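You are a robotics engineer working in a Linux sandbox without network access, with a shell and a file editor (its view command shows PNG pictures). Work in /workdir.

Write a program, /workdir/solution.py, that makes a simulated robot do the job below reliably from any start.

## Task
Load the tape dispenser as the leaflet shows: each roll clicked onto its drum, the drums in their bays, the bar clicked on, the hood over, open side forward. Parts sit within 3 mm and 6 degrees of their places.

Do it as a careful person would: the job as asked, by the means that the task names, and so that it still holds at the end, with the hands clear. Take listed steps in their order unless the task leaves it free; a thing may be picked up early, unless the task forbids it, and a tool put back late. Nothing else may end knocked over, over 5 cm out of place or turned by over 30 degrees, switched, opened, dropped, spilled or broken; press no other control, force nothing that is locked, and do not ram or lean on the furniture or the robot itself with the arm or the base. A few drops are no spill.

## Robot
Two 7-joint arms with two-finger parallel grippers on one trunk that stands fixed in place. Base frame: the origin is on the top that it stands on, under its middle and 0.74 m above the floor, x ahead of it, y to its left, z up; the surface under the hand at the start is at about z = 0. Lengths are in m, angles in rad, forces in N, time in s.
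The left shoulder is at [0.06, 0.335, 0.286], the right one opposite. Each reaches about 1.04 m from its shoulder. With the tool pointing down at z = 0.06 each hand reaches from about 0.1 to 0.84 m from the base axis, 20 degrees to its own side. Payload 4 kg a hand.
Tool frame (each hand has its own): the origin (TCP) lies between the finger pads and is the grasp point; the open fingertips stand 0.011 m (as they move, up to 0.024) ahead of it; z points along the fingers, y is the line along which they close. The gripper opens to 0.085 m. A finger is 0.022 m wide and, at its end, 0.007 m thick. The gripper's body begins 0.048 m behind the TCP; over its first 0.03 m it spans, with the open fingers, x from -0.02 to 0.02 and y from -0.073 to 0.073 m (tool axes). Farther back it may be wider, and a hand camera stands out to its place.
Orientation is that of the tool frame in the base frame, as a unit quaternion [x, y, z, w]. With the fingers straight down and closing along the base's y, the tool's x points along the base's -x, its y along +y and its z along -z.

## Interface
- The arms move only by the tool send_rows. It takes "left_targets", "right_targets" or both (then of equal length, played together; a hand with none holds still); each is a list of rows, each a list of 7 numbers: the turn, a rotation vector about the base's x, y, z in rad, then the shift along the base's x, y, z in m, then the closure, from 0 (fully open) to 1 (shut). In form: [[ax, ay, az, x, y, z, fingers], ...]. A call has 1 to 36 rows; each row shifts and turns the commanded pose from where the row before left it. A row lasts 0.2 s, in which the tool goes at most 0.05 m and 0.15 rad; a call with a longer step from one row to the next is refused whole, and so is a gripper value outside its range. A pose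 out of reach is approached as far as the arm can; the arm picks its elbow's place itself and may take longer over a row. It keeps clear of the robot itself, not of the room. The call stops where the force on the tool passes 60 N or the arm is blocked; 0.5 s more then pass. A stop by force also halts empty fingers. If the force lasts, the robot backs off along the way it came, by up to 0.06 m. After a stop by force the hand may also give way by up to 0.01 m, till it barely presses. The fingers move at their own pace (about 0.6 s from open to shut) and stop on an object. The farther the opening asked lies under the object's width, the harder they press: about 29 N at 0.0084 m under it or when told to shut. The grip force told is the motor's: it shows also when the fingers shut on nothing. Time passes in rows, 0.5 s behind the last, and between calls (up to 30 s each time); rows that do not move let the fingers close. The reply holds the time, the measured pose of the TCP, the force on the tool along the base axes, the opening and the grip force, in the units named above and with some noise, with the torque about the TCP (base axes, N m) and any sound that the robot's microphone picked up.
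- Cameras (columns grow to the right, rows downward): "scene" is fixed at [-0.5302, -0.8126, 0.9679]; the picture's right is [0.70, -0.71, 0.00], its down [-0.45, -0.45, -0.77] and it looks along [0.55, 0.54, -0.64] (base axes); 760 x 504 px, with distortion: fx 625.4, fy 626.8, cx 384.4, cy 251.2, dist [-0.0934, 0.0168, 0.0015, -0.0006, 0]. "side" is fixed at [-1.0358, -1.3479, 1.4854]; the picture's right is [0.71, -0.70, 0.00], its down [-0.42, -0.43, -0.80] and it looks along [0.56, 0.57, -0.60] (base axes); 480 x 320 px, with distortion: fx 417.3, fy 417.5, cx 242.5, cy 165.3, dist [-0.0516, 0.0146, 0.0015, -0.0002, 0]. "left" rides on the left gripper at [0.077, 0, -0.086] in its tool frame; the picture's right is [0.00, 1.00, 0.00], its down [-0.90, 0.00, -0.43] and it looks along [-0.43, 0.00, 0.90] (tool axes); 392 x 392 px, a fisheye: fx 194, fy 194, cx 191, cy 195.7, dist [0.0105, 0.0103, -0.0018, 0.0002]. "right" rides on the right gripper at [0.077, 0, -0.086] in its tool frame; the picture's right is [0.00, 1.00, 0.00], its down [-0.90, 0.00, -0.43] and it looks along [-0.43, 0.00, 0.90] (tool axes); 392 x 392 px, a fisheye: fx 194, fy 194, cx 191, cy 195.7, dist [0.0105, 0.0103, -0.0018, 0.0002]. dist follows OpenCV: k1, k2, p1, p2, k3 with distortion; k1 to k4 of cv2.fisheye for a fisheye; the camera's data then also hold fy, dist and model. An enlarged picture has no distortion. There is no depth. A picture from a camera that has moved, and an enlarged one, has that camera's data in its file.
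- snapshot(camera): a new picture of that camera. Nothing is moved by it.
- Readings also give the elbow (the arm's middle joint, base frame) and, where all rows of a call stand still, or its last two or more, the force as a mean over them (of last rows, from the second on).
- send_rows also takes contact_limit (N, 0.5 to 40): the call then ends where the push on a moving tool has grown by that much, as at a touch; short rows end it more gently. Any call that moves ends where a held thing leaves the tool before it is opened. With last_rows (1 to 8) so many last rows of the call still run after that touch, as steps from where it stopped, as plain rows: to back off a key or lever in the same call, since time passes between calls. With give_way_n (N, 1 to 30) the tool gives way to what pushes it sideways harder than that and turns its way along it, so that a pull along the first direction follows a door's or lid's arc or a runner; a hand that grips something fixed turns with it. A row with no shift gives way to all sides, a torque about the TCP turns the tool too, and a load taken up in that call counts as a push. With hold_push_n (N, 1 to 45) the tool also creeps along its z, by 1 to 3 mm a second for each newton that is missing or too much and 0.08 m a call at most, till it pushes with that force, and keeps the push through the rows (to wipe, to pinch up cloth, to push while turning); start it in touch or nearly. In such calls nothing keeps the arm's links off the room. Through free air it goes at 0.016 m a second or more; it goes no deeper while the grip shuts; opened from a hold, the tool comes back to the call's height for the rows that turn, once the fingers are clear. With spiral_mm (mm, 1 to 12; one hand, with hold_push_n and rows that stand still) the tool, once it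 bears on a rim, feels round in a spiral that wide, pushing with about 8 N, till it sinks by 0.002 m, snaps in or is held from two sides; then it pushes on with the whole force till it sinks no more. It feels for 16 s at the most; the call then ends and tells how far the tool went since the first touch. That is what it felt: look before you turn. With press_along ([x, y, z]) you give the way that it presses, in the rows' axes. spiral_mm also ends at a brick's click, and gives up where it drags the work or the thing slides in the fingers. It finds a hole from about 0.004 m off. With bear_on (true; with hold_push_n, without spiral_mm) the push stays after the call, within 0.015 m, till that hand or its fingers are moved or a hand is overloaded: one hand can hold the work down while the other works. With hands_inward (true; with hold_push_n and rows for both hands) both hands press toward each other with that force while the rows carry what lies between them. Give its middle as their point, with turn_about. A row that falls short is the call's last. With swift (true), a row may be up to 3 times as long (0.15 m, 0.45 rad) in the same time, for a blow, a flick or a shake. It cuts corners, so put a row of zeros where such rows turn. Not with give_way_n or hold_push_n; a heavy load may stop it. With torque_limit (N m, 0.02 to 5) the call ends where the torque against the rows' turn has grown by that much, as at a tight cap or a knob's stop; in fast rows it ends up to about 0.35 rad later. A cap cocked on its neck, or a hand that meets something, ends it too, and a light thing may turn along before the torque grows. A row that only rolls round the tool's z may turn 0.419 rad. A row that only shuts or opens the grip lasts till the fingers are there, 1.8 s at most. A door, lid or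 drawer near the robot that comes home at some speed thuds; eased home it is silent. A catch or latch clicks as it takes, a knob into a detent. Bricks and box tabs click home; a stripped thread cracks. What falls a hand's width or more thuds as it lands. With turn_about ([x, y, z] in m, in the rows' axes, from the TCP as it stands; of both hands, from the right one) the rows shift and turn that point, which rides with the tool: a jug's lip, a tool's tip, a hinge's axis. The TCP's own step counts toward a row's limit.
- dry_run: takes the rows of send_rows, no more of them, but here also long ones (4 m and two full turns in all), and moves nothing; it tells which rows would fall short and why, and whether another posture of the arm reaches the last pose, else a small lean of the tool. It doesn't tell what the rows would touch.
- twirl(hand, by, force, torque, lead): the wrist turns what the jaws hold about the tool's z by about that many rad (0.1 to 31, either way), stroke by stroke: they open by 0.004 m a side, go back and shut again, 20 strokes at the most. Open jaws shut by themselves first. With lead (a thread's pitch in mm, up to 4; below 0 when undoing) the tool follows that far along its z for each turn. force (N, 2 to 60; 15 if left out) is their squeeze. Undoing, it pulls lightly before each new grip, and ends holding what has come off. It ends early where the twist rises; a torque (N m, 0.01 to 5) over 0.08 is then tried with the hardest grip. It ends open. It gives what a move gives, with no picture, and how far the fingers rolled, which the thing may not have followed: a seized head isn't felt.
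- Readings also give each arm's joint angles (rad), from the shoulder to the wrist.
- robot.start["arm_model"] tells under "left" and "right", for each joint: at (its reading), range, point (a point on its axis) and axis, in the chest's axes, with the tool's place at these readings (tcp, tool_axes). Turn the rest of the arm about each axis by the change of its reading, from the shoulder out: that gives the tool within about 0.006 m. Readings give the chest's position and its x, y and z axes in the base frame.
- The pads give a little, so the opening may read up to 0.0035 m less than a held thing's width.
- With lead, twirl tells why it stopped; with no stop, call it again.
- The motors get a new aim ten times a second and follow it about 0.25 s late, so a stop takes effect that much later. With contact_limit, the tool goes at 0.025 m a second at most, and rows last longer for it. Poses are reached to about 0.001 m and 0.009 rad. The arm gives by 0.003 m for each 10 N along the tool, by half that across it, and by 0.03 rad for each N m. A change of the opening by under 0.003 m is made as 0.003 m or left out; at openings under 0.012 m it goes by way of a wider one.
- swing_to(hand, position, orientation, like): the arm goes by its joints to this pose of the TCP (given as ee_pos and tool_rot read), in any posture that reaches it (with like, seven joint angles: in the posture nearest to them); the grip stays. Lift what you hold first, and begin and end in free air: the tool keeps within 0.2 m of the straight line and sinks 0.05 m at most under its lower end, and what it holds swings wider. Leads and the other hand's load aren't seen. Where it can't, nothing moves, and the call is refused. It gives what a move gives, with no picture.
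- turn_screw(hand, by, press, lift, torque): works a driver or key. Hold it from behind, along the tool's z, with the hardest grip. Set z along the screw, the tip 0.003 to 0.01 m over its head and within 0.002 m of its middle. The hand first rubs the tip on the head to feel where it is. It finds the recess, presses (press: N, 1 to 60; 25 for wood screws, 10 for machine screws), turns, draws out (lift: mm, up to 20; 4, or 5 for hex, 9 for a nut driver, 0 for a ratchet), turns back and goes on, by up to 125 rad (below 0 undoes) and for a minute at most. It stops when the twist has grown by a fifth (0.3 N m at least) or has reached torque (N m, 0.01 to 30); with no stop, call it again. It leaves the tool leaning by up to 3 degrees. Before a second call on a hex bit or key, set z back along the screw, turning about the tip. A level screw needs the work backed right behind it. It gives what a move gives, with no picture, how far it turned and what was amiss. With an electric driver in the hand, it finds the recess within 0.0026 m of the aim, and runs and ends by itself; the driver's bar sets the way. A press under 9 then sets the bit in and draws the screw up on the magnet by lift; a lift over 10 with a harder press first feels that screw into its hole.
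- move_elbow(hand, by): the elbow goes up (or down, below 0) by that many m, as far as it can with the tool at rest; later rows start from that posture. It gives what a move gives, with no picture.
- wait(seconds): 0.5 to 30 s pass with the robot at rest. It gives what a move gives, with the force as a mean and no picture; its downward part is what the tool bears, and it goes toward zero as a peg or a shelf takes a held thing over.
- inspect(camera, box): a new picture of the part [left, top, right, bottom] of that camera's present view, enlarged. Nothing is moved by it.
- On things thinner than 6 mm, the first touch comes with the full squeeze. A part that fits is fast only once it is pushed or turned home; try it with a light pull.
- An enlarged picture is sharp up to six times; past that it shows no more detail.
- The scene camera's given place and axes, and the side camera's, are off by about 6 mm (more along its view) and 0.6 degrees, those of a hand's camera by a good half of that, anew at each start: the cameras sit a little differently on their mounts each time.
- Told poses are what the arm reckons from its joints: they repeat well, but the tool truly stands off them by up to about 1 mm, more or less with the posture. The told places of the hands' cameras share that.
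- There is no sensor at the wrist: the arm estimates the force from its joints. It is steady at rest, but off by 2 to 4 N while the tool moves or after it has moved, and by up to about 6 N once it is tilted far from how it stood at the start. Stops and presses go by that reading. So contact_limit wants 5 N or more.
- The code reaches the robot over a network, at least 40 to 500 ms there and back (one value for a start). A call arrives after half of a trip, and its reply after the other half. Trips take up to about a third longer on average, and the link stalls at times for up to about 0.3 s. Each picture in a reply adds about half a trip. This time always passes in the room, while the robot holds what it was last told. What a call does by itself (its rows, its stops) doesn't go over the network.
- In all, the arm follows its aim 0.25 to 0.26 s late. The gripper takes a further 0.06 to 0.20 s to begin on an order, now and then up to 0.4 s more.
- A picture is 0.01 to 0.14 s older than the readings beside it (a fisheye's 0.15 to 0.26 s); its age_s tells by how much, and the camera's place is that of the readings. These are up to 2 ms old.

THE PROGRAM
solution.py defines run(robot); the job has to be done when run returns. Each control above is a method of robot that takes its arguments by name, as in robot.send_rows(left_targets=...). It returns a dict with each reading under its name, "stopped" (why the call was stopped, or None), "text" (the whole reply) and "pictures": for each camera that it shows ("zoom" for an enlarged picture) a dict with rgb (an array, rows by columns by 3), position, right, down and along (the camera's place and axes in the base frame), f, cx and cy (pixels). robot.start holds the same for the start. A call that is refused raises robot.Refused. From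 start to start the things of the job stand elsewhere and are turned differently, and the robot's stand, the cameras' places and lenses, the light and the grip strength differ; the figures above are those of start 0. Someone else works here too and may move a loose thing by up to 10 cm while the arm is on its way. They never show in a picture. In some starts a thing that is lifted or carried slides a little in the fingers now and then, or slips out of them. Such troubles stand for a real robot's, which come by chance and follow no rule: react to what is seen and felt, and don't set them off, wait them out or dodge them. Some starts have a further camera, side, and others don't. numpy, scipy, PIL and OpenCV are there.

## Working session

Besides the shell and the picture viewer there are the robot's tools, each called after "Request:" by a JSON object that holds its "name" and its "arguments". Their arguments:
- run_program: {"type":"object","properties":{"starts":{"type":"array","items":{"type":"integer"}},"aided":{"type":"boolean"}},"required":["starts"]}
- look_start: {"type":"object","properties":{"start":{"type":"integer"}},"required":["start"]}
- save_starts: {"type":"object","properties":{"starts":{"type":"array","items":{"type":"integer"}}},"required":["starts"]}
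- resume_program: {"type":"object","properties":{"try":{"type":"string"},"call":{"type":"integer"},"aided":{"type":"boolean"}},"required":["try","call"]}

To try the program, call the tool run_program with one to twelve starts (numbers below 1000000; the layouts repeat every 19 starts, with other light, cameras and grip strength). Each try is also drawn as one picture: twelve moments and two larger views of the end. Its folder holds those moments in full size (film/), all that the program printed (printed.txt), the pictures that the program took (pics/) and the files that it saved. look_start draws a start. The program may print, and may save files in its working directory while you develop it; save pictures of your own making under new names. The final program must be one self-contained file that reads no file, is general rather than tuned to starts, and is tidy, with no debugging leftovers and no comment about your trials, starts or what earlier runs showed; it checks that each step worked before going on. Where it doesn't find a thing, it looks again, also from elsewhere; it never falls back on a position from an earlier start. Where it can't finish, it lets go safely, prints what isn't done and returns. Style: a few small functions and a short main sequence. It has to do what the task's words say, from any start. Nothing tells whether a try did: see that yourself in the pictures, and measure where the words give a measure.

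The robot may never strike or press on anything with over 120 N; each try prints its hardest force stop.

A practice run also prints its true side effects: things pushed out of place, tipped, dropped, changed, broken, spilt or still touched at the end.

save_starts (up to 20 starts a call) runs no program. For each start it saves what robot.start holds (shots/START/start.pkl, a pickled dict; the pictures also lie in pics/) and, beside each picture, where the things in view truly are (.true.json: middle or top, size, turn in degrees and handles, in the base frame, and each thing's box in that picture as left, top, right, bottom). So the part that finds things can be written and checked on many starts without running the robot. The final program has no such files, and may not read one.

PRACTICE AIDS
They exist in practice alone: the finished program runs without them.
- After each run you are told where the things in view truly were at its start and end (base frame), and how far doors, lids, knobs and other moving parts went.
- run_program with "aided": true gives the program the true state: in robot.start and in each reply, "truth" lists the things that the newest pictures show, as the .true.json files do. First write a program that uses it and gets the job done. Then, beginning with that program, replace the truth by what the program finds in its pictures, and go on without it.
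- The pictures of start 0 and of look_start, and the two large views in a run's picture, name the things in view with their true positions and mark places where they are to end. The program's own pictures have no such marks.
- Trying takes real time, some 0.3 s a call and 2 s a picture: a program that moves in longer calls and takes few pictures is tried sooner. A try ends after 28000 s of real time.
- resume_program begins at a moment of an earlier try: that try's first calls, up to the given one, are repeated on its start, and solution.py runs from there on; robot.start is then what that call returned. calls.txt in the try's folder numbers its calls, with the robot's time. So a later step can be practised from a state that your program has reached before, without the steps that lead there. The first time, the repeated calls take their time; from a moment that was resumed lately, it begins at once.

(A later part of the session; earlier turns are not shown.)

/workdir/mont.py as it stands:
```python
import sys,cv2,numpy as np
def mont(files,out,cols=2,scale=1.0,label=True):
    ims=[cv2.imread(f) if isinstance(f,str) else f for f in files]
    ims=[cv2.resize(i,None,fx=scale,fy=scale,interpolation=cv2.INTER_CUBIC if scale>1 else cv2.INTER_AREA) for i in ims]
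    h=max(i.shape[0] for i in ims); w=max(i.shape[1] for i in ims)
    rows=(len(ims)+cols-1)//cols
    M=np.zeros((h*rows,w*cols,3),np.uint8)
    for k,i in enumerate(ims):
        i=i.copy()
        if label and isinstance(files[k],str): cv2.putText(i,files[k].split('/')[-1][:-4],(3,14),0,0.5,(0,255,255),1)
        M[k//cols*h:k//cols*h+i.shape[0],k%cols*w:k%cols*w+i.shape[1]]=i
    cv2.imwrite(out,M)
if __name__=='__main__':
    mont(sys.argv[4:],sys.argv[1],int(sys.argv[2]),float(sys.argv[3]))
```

```bash
cd /workdir && cat src/h_job.py dev/hook.py; ls runs; ls runs/008_start0 | head -30
```

```text
# ---------------------------------------------------------------- picking and placing

LIFT = 0.13
HANDOVER_COST = 4.0
PICK_WAYS = (0.05 * Z, LIFT * Z)


def grasp_costs(hand, thing):
    """For each grasp, the cost of taking the thing from where it lies, and the posture over it."""
    tools = thing.pose @ np.array([grasp.tool for grasp in thing.grasps])
    usable = (tools[:, 2, 2] < -0.3) & (np.abs(tools[:, 2, 1]) < 0.2)
    cost, joints = np.full(len(tools), np.inf), np.zeros((len(tools), 7))
    room = Room(hand, [thing], other_arm=False)
    for opening in {grasp.opening for grasp in thing.grasps}:
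        some = usable & [grasp.opening == opening for grasp in thing.grasps]
        if some.any():
            cost[some], joints[some] = room.rate(tools[some], hand_balls(opening), PICK_WAYS)
    return cost + [grasp.cost for grasp in thing.grasps], joints


def goal_costs(hand, thing, grasps, goal):
    """Costs and postures, by grasp and by pose of the goal, of bringing the thing there."""
    tools = (goal.base.pose @ np.array(goal.poses))[None] @ np.array([grasp.tool for grasp in grasps])[:, None]
    cost, joints = np.full(tools.shape[:2], np.inf), np.zeros((*tools.shape[:2], 7))
    room = Room(hand, [thing], other_arm=False)
    for opening in {grasp.opening for grasp in grasps}:
        some = (tools[..., 2, 2] < -0.3) & np.array([[grasp.opening == opening] for grasp in grasps])
        if some.any():
            ways = (goal.stages[0] / 2 * Z, goal.stages[0] * Z)
            cost[some], joints[some] = room.rate(tools[some], hand_balls(opening - 4 * MM), ways, least=0)
    return cost, joints


def onward_costs(bench, thing, goal):
    """By hand and grasp, the cost of going on to the goal, with a handover or two if need be."""
    direct = {hand: goal_costs(hand, thing, thing.grasps, goal)[0].min(1) for hand in bench.hands}
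    passing = HANDOVER_COST * (np.inf if thing.twin is not None else 3 if thing.soft else 1)
    return {hand: np.minimum(direct[hand], min(passing + direct[hand.other].min(), 2 * passing + direct[hand].min()))
            for hand in bench.hands}


def close_in(bench, hand, thing, grasp, way, distances):
    """Comes to a grasp from one side, looking at the thing at each distance, and shuts the fingers."""
    for distance in distances:
        expected = thing.pose
        hand.reach(frame(distance * way) @ thing.pose @ grasp.tool, speed=0.015)
        if not locate(bench, hand, thing, KNOWN * (2, 2, 2, 2, 2, 3), LOOSE) or apart(expected, thing.pose)[0] > 0.015:
            thing.sure = False
            raise Trouble(f"the {thing.name} isn't where it was")
    hand.reach(frame(0.016 * way) @ thing.pose @ grasp.tool)
    hand.reach(thing.pose @ grasp.tool, speed=0.004, contact_limit=7)
    hand.take_hold(thing, grasp)


def pick(bench, thing, goal):
    onward, choices = onward_costs(bench, thing, goal), []
    for hand in bench.hands:
        cost, joints = grasp_costs(hand, thing)
        k = np.argmin(cost + onward[hand])
        choices.append((cost[k] + onward[hand][k], hand, thing.grasps[k], joints[k]))
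    cost, hand, grasp, joints = min(choices, key=lambda choice: choice[0])
    if cost == np.inf:
        raise Trouble(f"no way to carry the {thing.name} to its place")
    hand.set_opening(grasp.opening)
    travel(hand, joints)
    close_in(bench, hand, thing, grasp, Z, (LIFT, 0.04))
    hand.reach(raised(hand.pose, 0.02), speed=0.005)
    hand.reach(raised(hand.pose, LIFT - 0.02), speed=0.015)


def meeting_poses(giver):
    """Tool poses in which a hand holds its load out to the other."""
    toward = np.sign(giver.other.chain.points[0, 1])
    poses = []
    for x, y, z in itertools.product((0.27, 0.38, 0.5), (-0.16, 0, 0.16), (0.24, 0.36)):
        for bearing, slope in itertools.product((40, 80), (0, 45, 80)):
            pointing = carry(spin(toward * bearing * DEG) @ spin(slope * DEG, Y), X)
            poses += [axes_frame(unit(np.cross(Z, pointing)), pointing, (x, y, z)) @ roll for roll in QUARTERS]
    return np.array(poses)


def receiving_costs(taker, thing, pose, giver_balls):
    """For each grasp, the cost of taking the thing from the other hand, and the posture before it."""
    room = Room(taker, [thing], other_arm=False, extra=giver_balls)
    tools = pose @ np.array([grasp.tool for grasp in thing.grasps])
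    cost, joints = np.full(len(tools), np.inf), np.zeros((len(tools), 7))
    for opening in {grasp.opening for grasp in thing.grasps}:
        some = np.array([grasp.opening == opening and grasp.cost == 0 for grasp in thing.grasps])
        if some.any():
            cost[some], joints[some] = room.rate(tools[some], hand_balls(opening), (-0.045 * Z, -0.09 * Z),
                                                 least=8 * MM, in_tool=True, upright=0.1)
    return cost, joints


def hand_over(bench, giver, goal):
    thing, taker = giver.load, giver.other
    onward = onward_costs(bench, thing, goal)[taker]
    tools = meeting_poses(giver)
    room = Room(giver, other_arm=False)
    cost, joints = room.rate(tools, giver.carried(), (-0.07 * Z,), least=0.03, in_tool=True, upright=0.1)
    plans = []
    for k in np.argsort(cost + RANDOM.uniform(0, 0.7, len(cost)))[:24]:
        if cost[k] < np.inf:
            posture = giver.chain.solve(tools[k:k + 1], joints[k])[0]
            body = giver.chain.balls(posture, hand_balls(giver.opening))[0]
            taking = receiving_costs(taker, thing, tools[k] @ giver.grip, body)[0]
            plans.append((cost[k] + (taking + onward).min(), posture[0]))
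    total, posture = min(plans, key=lambda plan: plan[0], default=(np.inf, None))
    if total == np.inf:
        raise Trouble(f"no way to pass the {thing.name} from hand to hand")
    travel(giver, posture)
    locate_load(bench, giver)
    cost, joints = receiving_costs(taker, thing, thing.pose, giver.body())
    k = np.argmin(cost + onward)
    if cost[k] + onward[k] == np.inf:
        giver.shunned.append(giver.pose)
        raise Trouble(f"the {thing.name} is held out badly")
    grasp = thing.grasps[k]
    taker.set_opening(grasp.opening)
    travel(taker, joints[k], other_stays=True)
    close_in(bench, taker, thing, grasp, -(thing.pose @ grasp.tool)[:3, 2], (0.09, 0.035))
    giver.let_go(giver.width + 0.02)
    giver.reach(giver.pose @ frame(-0.07 * Z), speed=0.012)


def held_grasp(hand):
    tool = inverse(hand.grip)
    nearest = min(hand.load.grasps, key=lambda g: abs(g.width - hand.width) + np.linalg.norm((g.tool - tool)[:3, 3]))
    return nearest._replace(tool=tool)


def lower(bench, hand, goal, place):
    """Lowers the load to just over its place, checking it and the base on the way."""
    def tool_at(height):
        return raised(goal.base.pose @ place, height) @ inverse(hand.grip)

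    for height in goal.stages:
        hand.reach(tool_at(height), speed=0.012, **({} if height == goal.stages[0] else {"contact_limit": 7}))
        if not locate_load(bench, hand):
            raise Trouble(f"the {hand.load.name} can't be made out in the hand")
        if not locate(bench, hand, goal.base, KNOWN, LYING):
            goal.base.sure = False
            raise Trouble(f"the {goal.base.name} isn't where it was")
        for _ in range(3):
            off = np.abs(carry(tool_at(height) @ hand.grip, hand.load.probes) - carry(hand.load.pose, hand.load.probes))
            if off[:, :2].max() > 0.45 * MM:
                hand.move(tool_at(height), speed=0.005)
    return tool_at(0)


def sink(hand, target):
    """Goes down till the load touches; tells how far it still is over its target."""
    for limit in (6, 8):
        hand.move(raised(target, -1 * MM), speed=0.002, contact_limit=limit)
        hand.check_load()
        left = hand.pose[2, 3] - target[2, 3]
        if left < 1.5 * MM:
            break
    return left


def put(bench, hand, goal, slack, press=0):
    """Sets the load in its place and lets go, unless it stops over slack short; tells of a click."""
    thing, grasp = hand.load, held_grasp(hand)
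    cost, joints = goal_costs(hand, thing, [grasp], goal)
    k = np.argmin(cost[0])
    travel(hand, joints[0, k])
    target = lower(bench, hand, goal, goal.poses[k])
    left = sink(hand, target)
    if left > slack:
        raise Trouble(f"the {thing.name} stopped {left / MM:.0f} mm over its place")
    clicked = any(hand.push_down(force) for force in (18, 28, 38) if press)
    if press:
        hand.move(raised(hand.pose, 0.5 * MM))
    hand.let_go(grasp.opening - 4 * MM)
    hand.reach(raised(hand.pose, 0.025), speed=0.006)
    hand.reach(raised(hand.pose, 0.07))
    thing.pose = goal.base.pose @ goal.poses[k]
    thing.sure = locate(bench, hand, thing, KNOWN * (1, 1, 2, 4, 4, 4), LOOSE)
    return clicked


def rise(bench):
    """Takes both hands up out of the things."""
    for hand in bench.hands:
        lowest = carry(hand.pose, hand.carried()[:, :3])[:, 2].min()
        if lowest < bench.floor:
            hand.move(raised(hand.pose, bench.floor + 0.01 - lowest), speed=0.012)


def offsets(thing, goal):
    """How far the thing is from the nearest pose of the goal: sideways, upward, and in angle."""
    places = goal.base.pose @ np.array(goal.poses)
    shift, angle = thing.centre - carry(places, thing.middle), apart(places, thing.pose)[1]
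    k = np.argmin(np.linalg.norm(shift, axis=1) + 0.03 * angle)
    if len(goal.poses) > 8:
        angle[k] = np.arccos(np.clip(places[k, :3, 2] @ thing.pose[:3, 2], -1, 1))
    return np.linalg.norm(shift[k, :2]), shift[k, 2], angle[k]


def is_at(thing, goal, side=2.2 * MM, height=2 * MM, angle=4 * DEG):
    return thing.sure and bool(np.all(np.abs(offsets(thing, goal)) < (side, height, angle)))


def bring(bench, thing, goal, done, slack=2.5 * MM, press=False):
    """Works on a thing till it is in its place, whatever it takes: finding, picking, passing, putting."""
    for _ in range(16):
        try:
            holder = next((hand for hand in bench.hands if hand.load is thing), None)
            if not goal.base.sure:
                find(bench, goal.base)
            elif not holder and not thing.sure:
                find(bench, thing)
            elif not holder and done():
                return
            elif not holder:
                pick(bench, thing, goal)
            elif goal_costs(holder, thing, [held_grasp(holder)], goal)[0].min() < np.inf:
                put(bench, holder, goal, slack, press)
            else:
                hand_over(bench, holder, goal)
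        except Missing:
            raise
        except Trouble as trouble:
            print(f"{trouble}; trying again")
            rise(bench)
    raise Trouble(f"the {thing.name} wouldn't go into its place")


# ---------------------------------------------------------------- the job

def hole_goal(board, x):
    return Goal(board, [frame((x * MM, 0, HOLE_FLOOR * MM)) @ turn for turn in yaws(15)], (0.11, 0.018))


def stand_in_board(bench, drum, width):
    """Sees to it that the drum stands in a hole of the board where it can be worked on."""
    board = bench.things["board"]
    others = [t.centre for t in bench.things.values() if t.grasps and t is not drum and t.pose is not None]
    choices = []
    for x in HOLES_X:
        goal = hole_goal(board, x)
        tools = board.pose @ goal.poses[0] @ np.array([grasp.tool for grasp in rim_presses(width)])
        if min(np.linalg.norm(centre - tools[0, :3, 3]) for centre in others) > 0.075:
            cost = min(Room(hand, [drum], False).rate(tools, hand_balls(0.074), PICK_WAYS)[0].min()
                       for hand in bench.hands)
            choices.append((cost - 3 * is_at(drum, goal, 4 * MM, 4 * MM, 6 * DEG), x))
    goal = hole_goal(board, min(choices)[1])
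    bring(bench, drum, goal, lambda: is_at(drum, goal, 4 * MM, 4 * MM, 6 * DEG))


def press_roll(bench, drum, roll, width):
    """Presses on the roll's rim with both fingertips; tells whether it clicked."""
    presses, choices = rim_presses(width), []
    for hand in bench.hands:
        tools = drum.pose @ np.array([grasp.tool for grasp in presses])
        cost, joints = Room(hand, [drum, roll], False).rate(tools, hand_balls(0.074), PICK_WAYS)
        cost += [grasp.cost + 0.3 * abs(np.cos(2 * np.arctan2(*grasp.tool[:2, 1]))) for grasp in presses]
        choices.append((cost.min(), hand, presses[cost.argmin()], joints[cost.argmin()]))
    _, hand, grasp, joints = min(choices, key=lambda choice: choice[0])
    hand.set_opening(grasp.opening)
    travel(hand, joints)
    hand.reach(raised(hand.pose, -0.05))
    if not locate(bench, hand, drum, KNOWN, LOOSE):
        drum.sure = roll.sure = False
        raise Trouble(f"the {drum.name} isn't where it was")
    target = drum.pose @ grasp.tool
    hand.reach(raised(target, carry(roll.pose, roll.probes)[:, 2].max() - drum.pose[2, 3] - (ROLL_SEAT + width - 6) * MM))
    sink(hand, target)
    clicked = any(hand.push_down(force) for force in (22, 32))
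    hand.reach(raised(hand.pose, 0.09))
    return clicked


def load_drum(bench, colour):
    """Clicks the roll onto its drum, which from then on count as one thing."""
    width = ROLL_WIDTH[colour]
    drum, roll, loaded = map(bench.things.get, (f"{colour} drum", f"{width} mm roll", f"loaded {colour} drum"))
    stand_in_board(bench, drum, width)
    ends = (frame((0, 0, (ROLL_SEAT + width - 6) * MM)), frame((0, 0, (ROLL_SEAT + 2 * width - 6) * MM), np.pi * X))
    goal = Goal(drum, [turn @ end for turn in yaws(15) for end in ends], (0.1, 0.014))
    bring(bench, roll, goal, lambda: is_at(roll, goal, 3 * MM, (width + 2) * MM, 9 * DEG), slack=8 * MM)
    if not press_roll(bench, drum, roll, width):
        raise Trouble(f"the {roll.name} didn't click")
    loaded.pose, loaded.sure = drum.pose, True
    for part in (drum, roll):
        part.pose, part.sure = None, False
    return loaded


def fill_bay(bench, colour):
    half = (ROLL_SEAT + ROLL_WIDTH[colour] / 2) * MM
    seat = frame((BAY_X[colour] * MM - half, AXLE_Y * MM, AXLE_Z * MM), np.pi / 2 * Y)
    goal = Goal(bench.things["dispenser"], [seat @ turn for turn in yaws(10)], (0.11, 0.026))
    loaded = load_drum(bench, colour)
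    bring(bench, loaded, goal, lambda: is_at(loaded, goal))


def fit_bar(bench):
    bar, seat = bench.things["bar"], frame((0, POST_Y * MM, (POST_Z + 6) * MM))
    goal = Goal(bench.things["dispenser"], [seat @ turn @ flip for turn in QUARTERS[::2]
                                            for flip in (np.eye(4), spin(np.pi, X))], (0.085, 0.016))
    bring(bench, bar, goal, lambda: is_at(bar, goal), slack=6 * MM, press=True)


def fit_hood(bench):
    hood = bench.things["hood"]
    goal = Goal(bench.things["dispenser"], [frame((0, AXLE_Y * MM, PLATE_Z * MM))], (0.12, 0.078, 0.014))
    bring(bench, hood, goal, lambda: is_at(hood, goal))


def run(robot):
    bench = Bench(robot)
    survey(bench)
    for colour in ROLL_WIDTH:
        fill_bay(bench, colour)
    fit_bar(bench)
    fit_hood(bench)
    rise(bench)


# ======== development hook ========
import time as _t, pickle as _pk, traceback as _tb, os as _os
_L=open('log.txt','w'); _S=dict(n=0,truth={},bench=None)
np.set_printoptions(suppress=True,linewidth=200,precision=2)
def _log(*a):
    b=_S['bench']; _L.write(f"{b.state['clock'] if b else 0:7.1f} "+' '.join(str(x) for x in a)+'\n'); _L.flush()
_print=print
def print(*a): _log('PRINT',*a); _print(*a)
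_call=Bench.call
def _c(self,name,**k):
    _S['bench']=self
    try: r=_call(self,name,**k)
    except self.robot.Refused as e: _log('REFUSED',name,k.get('hand'),np.round(k.get('like',[]),2),str(e)[:100]); raise
    for t in r.get('truth') or []: _S['truth'][t['name']]=t
    ex=[l for l in r['text'].split('\n') if l and not l.startswith(('clock','left_','right_','chest','left joints','right joints','stopped in','heard'))] if name in('send_rows','swing_to') else []
    if r.get('stopped') or r.get('heard') or ex: _log('   !',name,(r.get('stopped') or '')[:90],r.get('heard') or '',' | '.join(ex)[:200])
    return r
Bench.call=_c
_TN={'12 mm roll':'narrow','24 mm roll':'medium','36 mm roll':'wide'}
def _truth(thing):
    key=_TN.get(thing.name,thing.name.replace('loaded ',''))
    for n,t in _S['truth'].items():
        if key in n: return t
_mp=match_pose
def match_pose(bench,thing,views,guess,spread,pivot=None,shape=None):
    t0=_t.process_time(); pose,share=_mp(bench,thing,views,guess,spread,pivot,shape); _S['n']+=1; t=_truth(thing); e=''
    if t: e=f"err {(carry(pose,thing.middle)-t['centre'])*1000} tilt {np.degrees(np.arccos(np.clip(pose[2,2],-1,1))):.1f}/{t['tilt']} yaw {np.degrees(np.arctan2(pose[1,0],pose[0,0])):.1f}/{t['yaw']}"
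    _log(f"  fit#{_S['n']} {thing.name}{'*' if shape else ''} {views[-1].camera[0]}{len(views)} share {share:.2f} d {(carry(pose,thing.middle)-carry(guess,thing.middle))*1000} {np.degrees(apart(pose,guess)[1]):.1f}deg",e,f'{_t.process_time()-t0:.1f}s')
    v=views[-1]; sh=shape or thing.shape; ed=sh.visible(carry(inverse(pose),v.pose[:3,3])); p=carry(pose,ed[:,0]); p=p[v.shows(p)]; p=p[bench.unhidden(thing,p,v.pose[:3,3])]
    im=cv2.resize(v.rgb[:,:,::-1],None,fx=1.5,fy=1.5,interpolation=cv2.INTER_CUBIC)
    for u in v.project(p): cv2.circle(im,tuple(np.round(((u+.5)*1.5-.5)*16).astype(int)),11,(0,255,0),-1,cv2.LINE_AA,4)
    cv2.imwrite(f"f{_S['n']:03}.jpg",im)
    with open('fits.pkl','ab') as f:
        _pk.dump(dict(n=_S['n'],name=thing.name,guess=guess,spread=spread,pivot=pivot,pose=pose,share=share,rival=shape is not None,truth=t,things={k:x.pose for k,x in bench.things.items()},mounts=dict(bench.mounts),
          views=[{k:(cv2.imencode('.png',x)[1] if k=='rgb' else x) for k,x in vars(w).items() if k not in('cache','mounts')} for w in views]),f)
    return pose,share
def _wrap(name,show=lambda *a,**k:'',after=lambda r,*a,**k:''):
    f=globals()[name]
    def g(*a,**k):
        _log(name,show(*a,**k)); t0=_t.process_time(); r=f(*a,**k); x=after(r,*a,**k)
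        if x: _log(' ->',name,x)
        return r
    globals()[name]=g
def _tilt(p): return f'{np.degrees(np.arccos(-p[2,2])):.0f}deg'
_wrap('travel',lambda h,g,**k:f"{h.side} {g} {h.chain.forward(g)[0][0,:3,3]} {_tilt(h.chain.forward(g)[0][0])}",lambda r,h,g,**k:f'dq {h.joints-g}' if np.abs(h.joints-g).max()>0.25 else '')
_wrap('pick',lambda b,t,g:t.name); _wrap('hand_over',lambda b,h,g:h.side); _wrap('find',lambda b,t:t.name)
_wrap('put',lambda b,h,g,*a:f'{h.load.name} {h.side}',lambda r,b,h,g,*a:f'click {r}')
_wrap('press_roll',lambda b,d,*a:d.name,lambda r,*a:f'click {r}'); _wrap('calibrate',lambda b,h:h.side,lambda r,b,h:f"{b.mounts[h.side][:3,3]*1000} {turn_between(np.eye(4),b.mounts[h.side])/DEG}")
_wrap('sink',lambda h,t:f'off {(h.pose-t)[:3,3]*1000} {turn_between(t,h.pose)/DEG}',lambda r,h,t:f"off {(h.pose-t)[:3,3]*1000} {turn_between(t,h.pose)/DEG} F {h.reading('ft_force')}")
_wrap('study',lambda b,t,s:f'{t.name} {t.centre}',lambda r,*a:str(r))
_off=offsets
def offsets(t,g):
    r=_off(t,g); _log(f'  offsets {t.name} {r[0]*1000:.1f} {r[1]*1000:.1f} {r[2]/DEG:.1f}'); return r
_th=Hand.take_hold
def _t2(self,t,g):
    _log('  hold off',carry(inverse(t.pose@g.tool),self.pose[:3,3])*1000,self.joints)
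    try: _th(self,t,g)
    finally: _log('  width',self.opening*1000,self.reading('finger_force'))
Hand.take_hold=_t2
_cand=TopView.candidates
def _c2(self,*a,**k):
    t0=_t.process_time(); r=_cand(self,*a,**k); _log('  cands',[(round(s,3),*p[:2,3].round(2).tolist()) for s,p in r[:4]],f'{_t.process_time()-t0:.1f}s'); return r
TopView.candidates=_c2
_run=run
def run(robot):
    for t in robot.start.get('truth') or []: _S['truth'][t['name']]=t
    try: _run(robot)
    except Exception as e: _log(_tb.format_exc()); _print('EXC',repr(e))
    _log('END cpu',_t.process_time())
002_start5
003_start12
004_start14
005_start5
006_start5
007_start0
007_start1
007_start10
007_start15
007_start18
007_start2
007_start3
007_start4
007_start6
007_start7
007_start8
007_start9
008_start0
calls.txt
f001.jpg
f002.jpg
f003.jpg
f004.jpg
f005.jpg
f006.jpg
f007.jpg
f008.jpg
f009.jpg
f010.jpg
f011.jpg
f012.jpg
f013.jpg
f014.jpg
f015.jpg
f016.jpg
f017.jpg
f018.jpg
f019.jpg
f020.jpg
f021.jpg
f022.jpg
f023.jpg
f024.jpg
f025.jpg
f026.jpg
f027.jpg
f028.jpg
f029.jpg
```

```bash
cd /workdir && ls runs/008_start0 | grep -v '^f[0-9]'; ls runs/008_start0/film; sed -n 130,260p runs/008_start0/log.txt | cut -c1-190
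```

```text
calls.txt
film
film.png
fits.pkl
log.txt
pics
printed.txt
solution.py
00_0s.png
01_28s.png
02_73s.png
03_100s.png
04_130s.png
05_170s.png
06_225s.png
07_285s.png
08_356s.png
09_440s.png
10_542s.png
11_650s.png
  249.0 travel left [-0.23  0.29 -0.    1.94  0.    0.92  0.5 ] [0.42 0.41 0.19] 1deg
  251.5   fit#48 loaded yellow drum l1 share 0.87 d [ 0.24 -0.19 -0.5 ] 0.2deg err [-0.25  1.17  0.24] tilt 0.4/0 yaw 29.7/-105.0 0.1s
  254.2   fit#49 loaded yellow drum l1 share 0.86 d [-0.43  0.32  0.16] 0.2deg err [-0.68  1.49  0.4 ] tilt 0.6/0 yaw 29.8/-105.0 0.1s
  257.3   hold off [-0.68 -0.69  0.51] [-0.24  0.56 -0.02  2.1   0.03  0.5   0.47]
  258.6   width 10.1 29.2
  262.6 hand_over left
  262.6 travel left [ 0.16 -0.34 -0.01  2.25 -0.66  0.63  0.94] [0.38 0.16 0.36] 45deg
  269.2   fit#50 loaded yellow drum l1 share 0.70 d [0.56 0.34 1.  ] 0.2deg err [-0.39  0.84  0.26] tilt 45.2/46 yaw 14.9/-130.0 0.1s
  271.2 travel right [ 0.38  0.66  0.    0.79 -0.8   1.83  0.26] [0.46 0.06 0.44] 46deg
  276.6   fit#51 loaded yellow drum r1 share 0.88 d [-0.78 -1.67 -0.15] 0.5deg err [-0.85 -0.66  0.88] tilt 45.5/46 yaw 15.1/-130.0 0.1s
  278.6   fit#52 loaded yellow drum r1 share 0.79 d [-0.18 -1.92 -0.27] 0.9deg err [-0.25 -0.91  0.76] tilt 46.0/46 yaw 15.3/-130.0 0.1s
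  281.9   hold off [-0.26 -0.46  0.53] [ 0.47  0.62 -0.04  1.06 -0.77  1.58  0.34]
  283.3   width 10.4 29.0
  286.6 put loaded yellow drum right
  286.6 travel right [ 0.92  0.31 -0.    1.73  0.04  1.18  0.41] [ 0.3  -0.03  0.23] 5deg
  294.1   fit#53 loaded yellow drum r1 share 0.71 d [ 0.58 -1.04  1.09] 1.2deg err [0.52 0.16 1.12] tilt 91.0/91 yaw 78.8/-102.0 0.1s
  294.1   fit#54 dispenser r1 share 0.73 d [0.14 0.44 0.6 ] 0.3deg err [0.16 0.02 0.81] tilt 0.2/0 yaw 167.7/168.0 0.1s
  302.2   fit#55 loaded yellow drum r1 share 0.76 d [-0.19 -0.21  0.16] 0.1deg err [-0.34 -0.81  1.08] tilt 90.2/90 yaw 77.8/-103.0 0.1s
  302.2   fit#56 dispenser r1 share 0.70 d [ 0.18 -0.35  0.31] 0.1deg err [ 0.34 -0.34  1.12] tilt 0.3/0 yaw 167.7/168.0 0.1s
  302.2 sink off [-0.43  0.01 25.25] [ 0.02 -0.47 -0.02]
  306.7  -> sink off [-0.73 -0.09  0.15] [-0.11 -0.13 -0.03] F [1.7, -0.3, 4.6]
  311.0   fit#57 loaded yellow drum r1 share 0.90 d [-0.71 -0.42  0.16] 1.5deg err [-0.06 -0.26  1.  ] tilt 89.8/90 yaw 77.2/-103.0 0.1s
  311.0  -> put click False
  311.0   offsets loaded yellow drum 0.8 0.2 0.4
  311.0   offsets red drum 0.3 -3.1 0.1
  311.0   offsets red drum 101.9 -3.0 0.1
  311.0   offsets red drum 0.3 -3.1 0.1
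  311.0   offsets 24 mm roll 216.7 -32.0 0.2
  311.0 pick 24 mm roll
  311.0 travel right [ 1.27  0.77  0.    1.17 -0.    1.2   0.57] [0.23 0.23 0.17] 0deg
  317.8   fit#58 24 mm roll r1 share 0.95 d [ 0.38 -1.15  0.61] 0.5deg err [ 0.04 -0.19  0.98] tilt 0.5/0 yaw -0.0/33.0 0.1s
  320.4   fit#59 24 mm roll r1 share 0.89 d [ 0.35 -0.03  0.36] 0.4deg err [ 0.39 -0.22  1.34] tilt 0.6/0 yaw 0.4/33.0 0.1s
  323.6   hold off [-0.43 -0.43  0.94] [ 1.25  0.94 -0.03  1.28  0.03  0.93  0.55]
  324.9   width 7.6 28.6
  329.0 put 24 mm roll right
  329.0 travel right [ 1.09  1.07  0.    0.53  0.    1.54 -1.36] [0.38 0.28 0.17] 0deg
  337.6   fit#60 24 mm roll r1 share 0.77 d [-1.6  -0.28 -0.9 ] 0.4deg err [-0.99  0.66  0.54] tilt 0.0/1 yaw -120.6/-87.0 0.1s
  337.6   fit#61 red drum r1 share 0.63 d [-0.56 -0.3   0.7 ] 0.3deg err [-1.17  0.78 -1.93] tilt 0.1/0 yaw 29.6/-105.0 0.1s
  343.7   fit#62 24 mm roll r1 share 0.87 d [-0.99 -0.   -0.65] 0.5deg err [-1.79 -0.15 -0.69] tilt 0.4/1 yaw -119.5/-87.0 0.1s
  343.7   fit#63 red drum r1 share 0.71 d [-0.4   0.25  1.04] 0.2deg err [-1.57  1.04 -0.89] tilt 0.3/0 yaw 29.6/-105.0 0.1s
  345.6 sink off [-0.04  0.3  14.3 ] [-0.15  0.4  -0.16]
  348.3    ! send_rows stopped in row 8 (right hand): the force on the tool changed by as much as was asked; the   
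  349.6  -> sink off [-0.04  1.    3.2 ] [ 0.11 -0.21  0.3 ] F [2.4, 1.2, 5.2]
  355.3   fit#64 24 mm roll r1 share 0.28 d [ 0.99 -5.6  -1.15] 3.7deg err [0.39 0.37 3.95] tilt 3.7/21 yaw -121.0/-87.0 0.1s
  355.3   fit#65 24 mm roll r1 share 0.91 d [ 0.2  -5.13 -3.67] 20.2deg err [-0.4   0.84  1.44] tilt 20.4/21 yaw -119.7/-87.0 0.1s
  355.3  -> put click False
  355.3   offsets 24 mm roll 5.1 -3.7 20.1
  355.3 pick 24 mm roll
  358.3 travel left [ 0.15  0.23 -0.    1.98  0.13  0.87  1.33] [0.43 0.3  0.2 ] 7deg
  366.2   fit#66 24 mm roll l1 share 0.87 d [-0.28  0.93 -1.13] 0.6deg err [-0.67  1.76  0.31] tilt 20.9/21 yaw -120.2/-87.0 0.1s
  368.9   fit#67 24 mm roll l1 share 0.87 d [0.01 0.03 0.43] 0.5deg err [-0.67  1.8   0.74] tilt 21.1/21 yaw -120.5/-87.0 0.1s
  372.0   hold off [-0.08 -0.69  0.29] [0.19 0.49 0.04 2.17 0.22 0.41 1.22]
  373.2   width 8.1 28.9
  377.3 put 24 mm roll left
  377.3 travel left [-0.14  0.38  0.    1.91 -0.29  0.98  2.16] [0.43 0.31 0.17] 15deg
  381.7   fit#68 24 mm roll l1 share 0.88 d [-0.11 -0.66 -1.47] 0.9deg err [-0.83  1.83 -3.67] tilt 1.0/1 yaw -135.8/-103.0 0.1s
  381.7   fit#69 red drum l1 share 0.53 d [ 8.41  4.3  -0.09] 1.5deg err [-0.16  0.34 -0.98] tilt 0.2/0 yaw 31.1/-101.0 0.1s
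  389.4   fit#70 24 mm roll l1 share 0.85 d [ 0.5   0.14 -1.33] 0.4deg err [-0.47  3.01 -4.87] tilt 0.9/0 yaw -134.0/-101.0 0.1s
  389.4   fit#71 red drum l1 share 0.81 d [-0.02  0.92  0.82] 2.1deg err [-0.19  1.26 -0.16] tilt 0.1/0 yaw 33.2/-101.0 0.1s
  393.2 sink off [-0.77 -0.02 13.29] [-0.08 -0.21 -0.12]
  395.5  -> sink off [ 0.33 -0.02 -0.01] [ 0.23  0.51 -0.07] F [-0.8, -1.4, 3.7]
  399.8   fit#72 24 mm roll l1 share 0.33 d [ 1.54  2.73 -1.89] 3.2deg err [-3.63  5.98  3.95] tilt 2.1/21 yaw -134.3/-98.0 0.1s
  399.8   fit#73 24 mm roll l1 share 0.65 d [ 6.55 -2.88 -3.36] 3.8deg err [1.39 0.37 2.48] tilt 3.9/21 yaw -131.9/-98.0 0.1s
  399.8  -> put click False
  399.8   offsets 24 mm roll 7.2 -3.4 3.8
  399.8 pick 24 mm roll
  403.3 travel left [ 0.07  0.36 -0.    1.81  0.02  1.04  1.7 ] [0.44 0.31 0.19] 4deg
  406.5   fit#74 24 mm roll l1 share 0.40 d [-0.14  1.05  0.1 ] 0.9deg err [1.25 1.42 2.58] tilt 4.4/21 yaw -131.3/-98.0 0.1s
  409.1   fit#75 24 mm roll l1 share 0.29 d [-1.04 -0.53  2.13] 0.4deg err [0.2  0.89 4.7 ] tilt 4.7/21 yaw -131.2/-98.0 0.1s
  409.1   fit#76 24 mm roll l1 share 0.88 d [-1.3  -0.06 -1.55] 17.2deg err [-0.05  1.36  1.03] tilt 20.4/21 yaw -136.0/-98.0 0.1s
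  412.8   hold off [ 0.35 -0.36  0.29] [ 0.1   0.78 -0.02  1.68  0.09  1.03  1.7 ]
  413.9   width 7.6 28.8
  418.0 put 24 mm roll left
  418.0 travel left [ 0.05  0.34 -0.    1.93 -0.    0.88  1.73] [0.44 0.31 0.17] 1deg
  421.5   fit#77 24 mm roll l1 share 0.89 d [0.52 0.62 0.55] 1.7deg err [-0.68  2.01 -0.98] tilt 1.3/2 yaw -130.8/-93.0 0.1s
  421.5   fit#78 red drum l1 share 0.82 d [ 0.05 -0.52  0.93] 0.3deg err [-0.14  0.74  0.77] tilt 0.4/0 yaw 33.1/-102.0 0.1s
  429.6   fit#79 24 mm roll l1 share 0.94 d [ 0.4   0.68 -0.72] 0.3deg err [-0.68  2.32 -1.7 ] tilt 0.5/1 yaw -131.7/-94.0 0.1s
  429.6   fit#80 red drum l1 share 0.75 d [0.21 0.06 0.21] 0.2deg err [0.07 0.79 0.98] tilt 0.4/0 yaw 33.1/-102.0 0.1s
  431.6 sink off [-0.22  0.18 14.74] [-0.31  0.03  0.21]
  434.2    ! send_rows stopped in row 8 (left hand): the force on the tool changed by as much as was asked; the c  
  435.4  -> sink off [ 0.78 -0.52  1.24] [ 0.2   0.15 -0.36] F [2.0, -1.3, 5.0]
  440.1   fit#81 24 mm roll l1 share 0.38 d [ 4.35 -3.44 -2.49] 3.9deg err [-0.48 -0.74  4.48] tilt 4.3/20 yaw -131.9/-95.0 0.1s
  440.1   fit#82 24 mm roll l1 share 0.54 d [ 5.13 -2.12 -4.92] 13.3deg err [0.3  0.58 2.06] tilt 11.6/20 yaw -125.6/-95.0 0.1s
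  440.1  -> put click False
  440.1   offsets 24 mm roll 5.6 -4.9 11.4
  440.1 pick 24 mm roll
  443.3 travel left [-0.01  0.29  0.    1.9  -0.08  0.94  1.72] [0.44 0.31 0.2 ] 4deg
  445.5   fit#83 24 mm roll l1 share 0.61 d [ 0.49  0.42 -0.72] 0.7deg err [0.79 1.   1.34] tilt 11.7/20 yaw -125.1/-95.0 0.1s
  448.3   fit#84 24 mm roll l1 share 0.32 d [ 2.18  1.14 -3.19] 1.1deg err [ 2.96  2.14 -1.86] tilt 11.3/20 yaw -125.7/-95.0 0.1s
  448.3   fit#85 24 mm roll l1 share 0.92 d [-1.47  0.38 -0.85] 21.7deg err [-0.68  1.37  0.49] tilt 19.9/20 yaw -124.4/-95.0 0.1s
  452.2   hold off [ 0.21 -0.23  0.21] [-0.09  0.79 -0.03  1.68 -0.13  1.04  1.76]
  453.3   width 8.1 28.8
  457.4 put 24 mm roll left
  457.4 travel left [-0.15  0.4   0.    1.87 -0.28  1.    2.09] [0.44 0.31 0.17] 15deg
  460.6   fit#86 24 mm roll l1 share 0.91 d [-0.31 -0.55 -1.17] 1.4deg err [-0.06  2.17 -3.34] tilt 1.7/3 yaw -131.7/-100.0 0.1s
  460.6   fit#87 red drum l1 share 0.86 d [-1.55 -1.28  0.4 ] 0.9deg err [-0.48  1.52  1.38] tilt 0.4/0 yaw 33.9/-101.0 0.1s
  468.6   fit#88 24 mm roll l1 share 0.88 d [ 0.2  -0.3  -1.34] 0.1deg err [-0.28  2.17 -3.98] tilt 0.6/1 yaw -130.7/-99.0 0.1s
  468.6   fit#89 red drum l1 share 0.79 d [ 0.02 -0.19  0.11] 0.1deg err [-0.46  1.33  1.49] tilt 0.4/0 yaw 33.8/-101.0 0.1s
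  472.4 sink off [ 0.68  0.01 13.27] [-0.11  0.14  0.02]
  474.8  -> sink off [-0.42  0.01 -0.53] [0.06 0.29 0.  ] F [-0.4, -1.3, 3.1]
  479.1   fit#90 24 mm roll l1 share 0.63 d [ 6.43 -1.65 -4.92] 2.5deg err [1.06 0.6  2.57] tilt 2.8/21 yaw -130.4/-99.0 0.1s
  479.1  -> put click False
  479.1   offsets 24 mm roll 6.6 -4.9 2.4
  479.1 pick 24 mm roll
  482.1 travel left [ 0.08  0.33 -0.    1.84  0.03  1.01  1.66] [0.44 0.31 0.2 ] 3deg
  485.4   fit#91 24 mm roll l1 share 0.42 d [-0.64 -0.14 -0.34] 1.2deg err [0.42 0.45 2.23] tilt 3.6/21 yaw -129.6/-99.0 0.1s
  488.0   fit#92 24 mm roll l1 share 0.30 d [ 2.88  0.07 -2.66] 0.4deg err [ 3.3   0.53 -0.43] tilt 3.5/21 yaw -129.6/-99.0 0.1s
  488.0   fit#93 24 mm roll l1 share 0.92 d [-0.83  0.86 -1.49] 17.5deg err [-0.42  1.31  0.74] tilt 20.5/21 yaw -125.9/-99.0 0.1s
  491.9   hold off [-0.31  0.29 -0.07] [0.12 0.78 0.02 1.68 0.07 1.03 1.55]
  493.1   width 8.1 28.8
  497.1 put 24 mm roll left
  497.1 travel left [ 0.05  0.33 -0.    1.93  0.01  0.89  1.71] [0.44 0.31 0.17] 1deg
  500.6   fit#94 24 mm roll l1 share 0.90 d [-0.49  1.15  0.37] 1.1deg err [ 0.23  2.24 -0.92] tilt 1.5/2 yaw -131.4/-104.0 0.1s
  500.6   fit#95 red drum l1 share 0.79 d [-1.26  1.1   0.08] 1.8deg err [-0.72  1.43  1.57] tilt 0.5/0 yaw 32.1/-103.0 0.1s
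  507.6   fit#96 24 mm roll l1 share 0.93 d [-0.06  0.51 -0.48] 0.3deg err [-0.3   2.74 -1.95] tilt 0.3/0 yaw -132.4/-105.0 0.1s
  507.6   fit#97 red drum l1 share 0.75 d [ 0.3   0.15 -0.26] 0.2deg err [-0.42  1.59  1.31] tilt 0.5/0 yaw 32.0/-103.0 0.1s
  509.5 sink off [ 0.19  0.08 14.24] [0.21 0.19 0.05]
  512.0    ! send_rows stopped in row 8 (left hand): the force on the tool changed by as much as was asked; the c  
  513.1  -> sink off [0.69 0.18 1.34] [-0.13  0.06  0.05] F [1.4, -0.2, 6.1]
  518.0   fit#98 24 mm roll l1 share 0.39 d [ 4.27 -3.38 -2.08] 3.2deg err [-0.04 -0.92  5.23] tilt 3.5/21 yaw -132.1/-106.0 0.1s
  518.0   fit#99 24 mm roll l1 share 0.92 d [ 4.05 -1.13 -6.94] 19.8deg err [-0.27  1.33  0.37] tilt 20.2/21 yaw -131.0/-106.0 0.1s
  518.0  -> put click False
  518.0   offsets 24 mm roll 4.2 -6.9 19.7
  518.0 pick 24 mm roll
  520.7 travel left [ 0.11  0.26  0.    1.95 -0.04  1.04  0.38] [0.39 0.28 0.2 ] 6deg
  527.6   fit#100 24 mm roll l1 share 0.81 d [ 0.37 -0.34 -0.71] 0.6deg err [ 0.11  0.99 -0.34] tilt 20.4/21 yaw -131.3/-106.0 0.1s
  530.2   fit#101 24 mm roll l1 share 0.82 d [ 0.18 -0.03  1.12] 0.3deg err [0.28 0.96 0.78] tilt 20.4/21 yaw -131.1/-106.0 0.1s
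  533.4   hold off [ 0.5   0.28 -0.28] [ 0.12  0.52  0.    2.11 -0.06  0.62  0.41]
  534.6   width 7.6 28.9
  538.7 put 24 mm roll left
  538.7 travel left [-0.24  0.24  0.    2.11 -0.28  0.94  2.23] [0.35 0.33 0.18] 15deg
```

```bash
cd /workdir && head -5 runs/008_start0/calls.txt | cut -c1-200; ls runs/008_start0/pics | head -80 | tr '\n' ' '; ls *.py dev view | tr '\n' ' '
```

```text
1 2.1 s send_rows
2 3.0 s send_rows
3 5.4 s swing_to
4 5.7 s snapshot
5 9.8 s swing_to
000_left.json 000_left.png 000_right.json 000_right.png 000_scene.json 000_scene.png 000_side.json 000_side.png 005_left.json 005_left.png 009_left.json 009_left.png 013_left.json 013_left.png 017_right.json 017_right.png 021_right.json 021_right.png 025_right.json 025_right.png 028_zoom.json 028_zoom.png 029_left.json 029_left.png 032_zoom.json 032_zoom.png 033_left.json 033_left.png 037_zoom.json 037_zoom.png 040_zoom.json 040_zoom.png 044_zoom.json 044_zoom.png 048_zoom.json 048_zoom.png 049_right.json 049_right.png 053_zoom.json 053_zoom.png 054_right.json 054_right.png 058_zoom.json 058_zoom.png 063_zoom.json 063_zoom.png 065_zoom.json 065_zoom.png 068_left.json 068_left.png 070_left.json 070_left.png 074_left.json 074_left.png 077_zoom.json 077_zoom.png 078_zoom.json 078_zoom.png 081_zoom.json 081_zoom.png 082_zoom.json 082_zoom.png 085_zoom.json 085_zoom.png 086_zoom.json 086_zoom.png 088_zoom.json 088_zoom.png 091_zoom.json 091_zoom.png 093_zoom.json 093_zoom.png 096_zoom.json 096_zoom.png 102_zoom.json 102_zoom.png 104_zoom.json 104_zoom.png 113_zoom.json 113_zoom.png mont.py solution.py truth.py  dev: base0.py built.py e1.py e2.py e3.py e4.py e5.py geofit.py hook.py kin0.py lay.py lib.py m1.py m14.npy m14b.npy m14r.npy m2.py m3.py m4.py m5.py meas.py shape0.py t1.py t2.py t3.py t4.py  view: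 a.png a0.png a1.png a2.png a3.png a4.png a5.png b.png lay.png s0.png s15.png s7.png scenes0.png scenes1.png scenes2.png scenes3.png 
```

```bash
cd /workdir && python3 mont.py view/a.png 3 0.8 runs/008_start0/f060.jpg runs/008_start0/f062.jpg runs/008_start0/f065.jpg runs/008_start0/f066.jpg runs/008_start0/f067.jpg runs/008_start0/f070.jpg; cat dev/e4.py | head -60
```

```text
def rep(b,h,tag,r=None):
    s=b.st; print(tag,'t',s['clock'],np.round(s[h+'_ee_pos'],4),'F',s[h+'_ft_force'],'w',s[h+'_gripper_width'],s[h+'_finger_force'],r and (r['stopped'] or '')[:60],r and r.get('heard'))
def gr(b,h,w):
    b.grip[h]=float(np.clip(1-w/0.085,0,1)); r=b.upd(b.r.send_rows(**{h+'_targets':[[0,0,0,0,0,0,b.grip[h]]]})); rep(b,h,f'grip{w}',r)
def tr(b,*names):
    r=b.r.snapshot(camera='scene')
    for t in r['truth']:
        if any(n in t['name'] for n in names): print('   ',t['name'],t['centre'],t['yaw'],t['tilt'],t['foot_top_z'])
def run(robot):
    b=Bot(robot); h='left'
    roll,_=b.thing('narrow'); drum,dy=b.thing('yellow'); d,yaw=b.thing('dispenser'); Rd=Rot.from_euler('z',yaw).as_matrix()
    R=down(0.0); off=R[:,1]*0.0413
    swing(b,h,roll+off+[0,0,0.2],R); gr(b,h,0.025)
    r=b.move(h,[*(roll+off)[:2],0.0265],R); rep(b,h,'down',r); b.look(h,roll,0.065,'g25')
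    for w in(0.0,0.004,0.006,0.0075,0.009,0.007):
        gr(b,h,w); b.look(h,roll,0.065,f'g{w*1000:.1f}'); gr(b,h,0.02)
    gr(b,h,0.007)
    b.move(h,[*(roll+off)[:2],0.1],R); rep(b,h,'up'); tr(b,'narrow'); b.look(h,roll+[0,0,0.0735],0.065,'a2')
    R=down(dy+np.pi/2); off=R[:,1]*0.0413
    b.move(h,[*(drum+off)[:2],0.1],R); b.move(h,[*(drum+off)[:2],0.06],R); tr(b,'narrow','yellow'); b.look(h,drum,0.065,'a3')
    r=b.move(h,[*(drum+off)[:2],0.0265+0.019],R,contact_limit=5,step=0.002); rep(b,h,'set',r); tr(b,'narrow','yellow'); b.look(h,drum,0.065,'a4')
    gr(b,h,0.025); tr(b,'narrow','yellow')
    b.move(h,[*(drum+off)[:2],0.08],R); gr(b,h,0.073); b.move(h,[*drum[:2],0.055],R)
    r=b.move(h,[*drum[:2],0.04],R,contact_limit=5,step=0.002); rep(b,h,'touch',r)
    for f in(19,21,23,25,28):
        r=b.upd(robot.send_rows(left_targets=[[0,0,0,0,0,0,b.grip[h]]]*5,hold_push_n=f)); rep(b,h,f'push{f}',r)
        if r.get('heard'): break
    b.move(h,[*drum[:2],0.08],R);b.move(h,[*drum[:2],0.08],R); gr(b,h,0.03)
    b.move(h,[*drum[:2],0.029+0.001+0.0247],R); gr(b,h,0)
    b.move(h,[*drum[:2],0.25],R); tr(b,'narrow','yellow'); b.look(h,drum+[0,0,0.195],0.065,'a7')
    C=np.array([0.33,-0.03,0.27]); RL=np.column_stack([[-1,0,0],[0,0,-1],[0,-1,0]]).astype(float)
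    pL=C-RL[:,2]*(0.0547-0.023)
    swing(b,'right',[0.35,-0.3,0.42],down(0.0))
    swing(b,h,pL,RL); tr(b,'narrow','yellow'); b.look(h,C,0.065,'a8')
    gr(b,'right',0.035); RR=down(0.0)
    swing(b,'right',C+[0,0,0.13],RR); b.look('right',C,0.065,'a9')
    r=b.move('right',C+[0,0,0.033+0.0235],RR,contact_limit=6); rep(b,'right','down',r); b.look('right',C,0.065,'a10');  b.look(h,C,0.16,'s10','scene')
    gr(b,'right',0); rep(b,h,'left'); gr(b,h,0.03); tr(b,'narrow','yellow')
    r=b.move(h,pL+[0,0.08,0]); swing(b,h,[0.35,0.3,0.35],down(0.0)); h='right'
    b.look(h,C,0.065,'a11'); tr(b,'narrow','yellow')
    bay=np.r_[d[:2],0]+Rd@[-0.060,0.016,0.070]; R=down(yaw+np.pi/2,-0.25); g=-R[:,2]*0.0565
    swing(b,h,bay+g+[0,0,0.08],R); b.move(h,bay+g+[0,0,0.03],R); b.look(h,bay,0.07,'a12'); tr(b,'narrow','yellow')
    r=b.move(h,bay+g+[0,0,-0.002],R,contact_limit=5,step=0.002); rep(b,h,'set',r); b.look(h,bay,0.07,'a13')
    gr(b,h,0.03); b.move(h,bay+g+[0,0,0.1],R); b.look(h,bay,0.07,'a14'); tr(b,'narrow','yellow','disp'); print(bay)
    # gripper outline
    h='left'; p=np.array([0.3,0.1,0.3]); v=unit(p-robot.start['pictures']['scene']['position']); s=unit(np.cross(v,[0,0,1]))
    z=np.cross(v,s); z*=-np.sign(z[2])
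    for k,x in enumerate((-v,s,v)):
        R=np.column_stack([x,np.cross(z,x),z]); swing(b,h,p,R)
        for w in((0.085,0.04,0.0) if k!=1 else (0.0,)):
            gr(b,h,w); b.look(h,p-0.08*z,0.125,f'o{k}_{w*1000:.0f}','scene')
            if k==0: b.snap(h,f'f{w*1000:.0f}')
```

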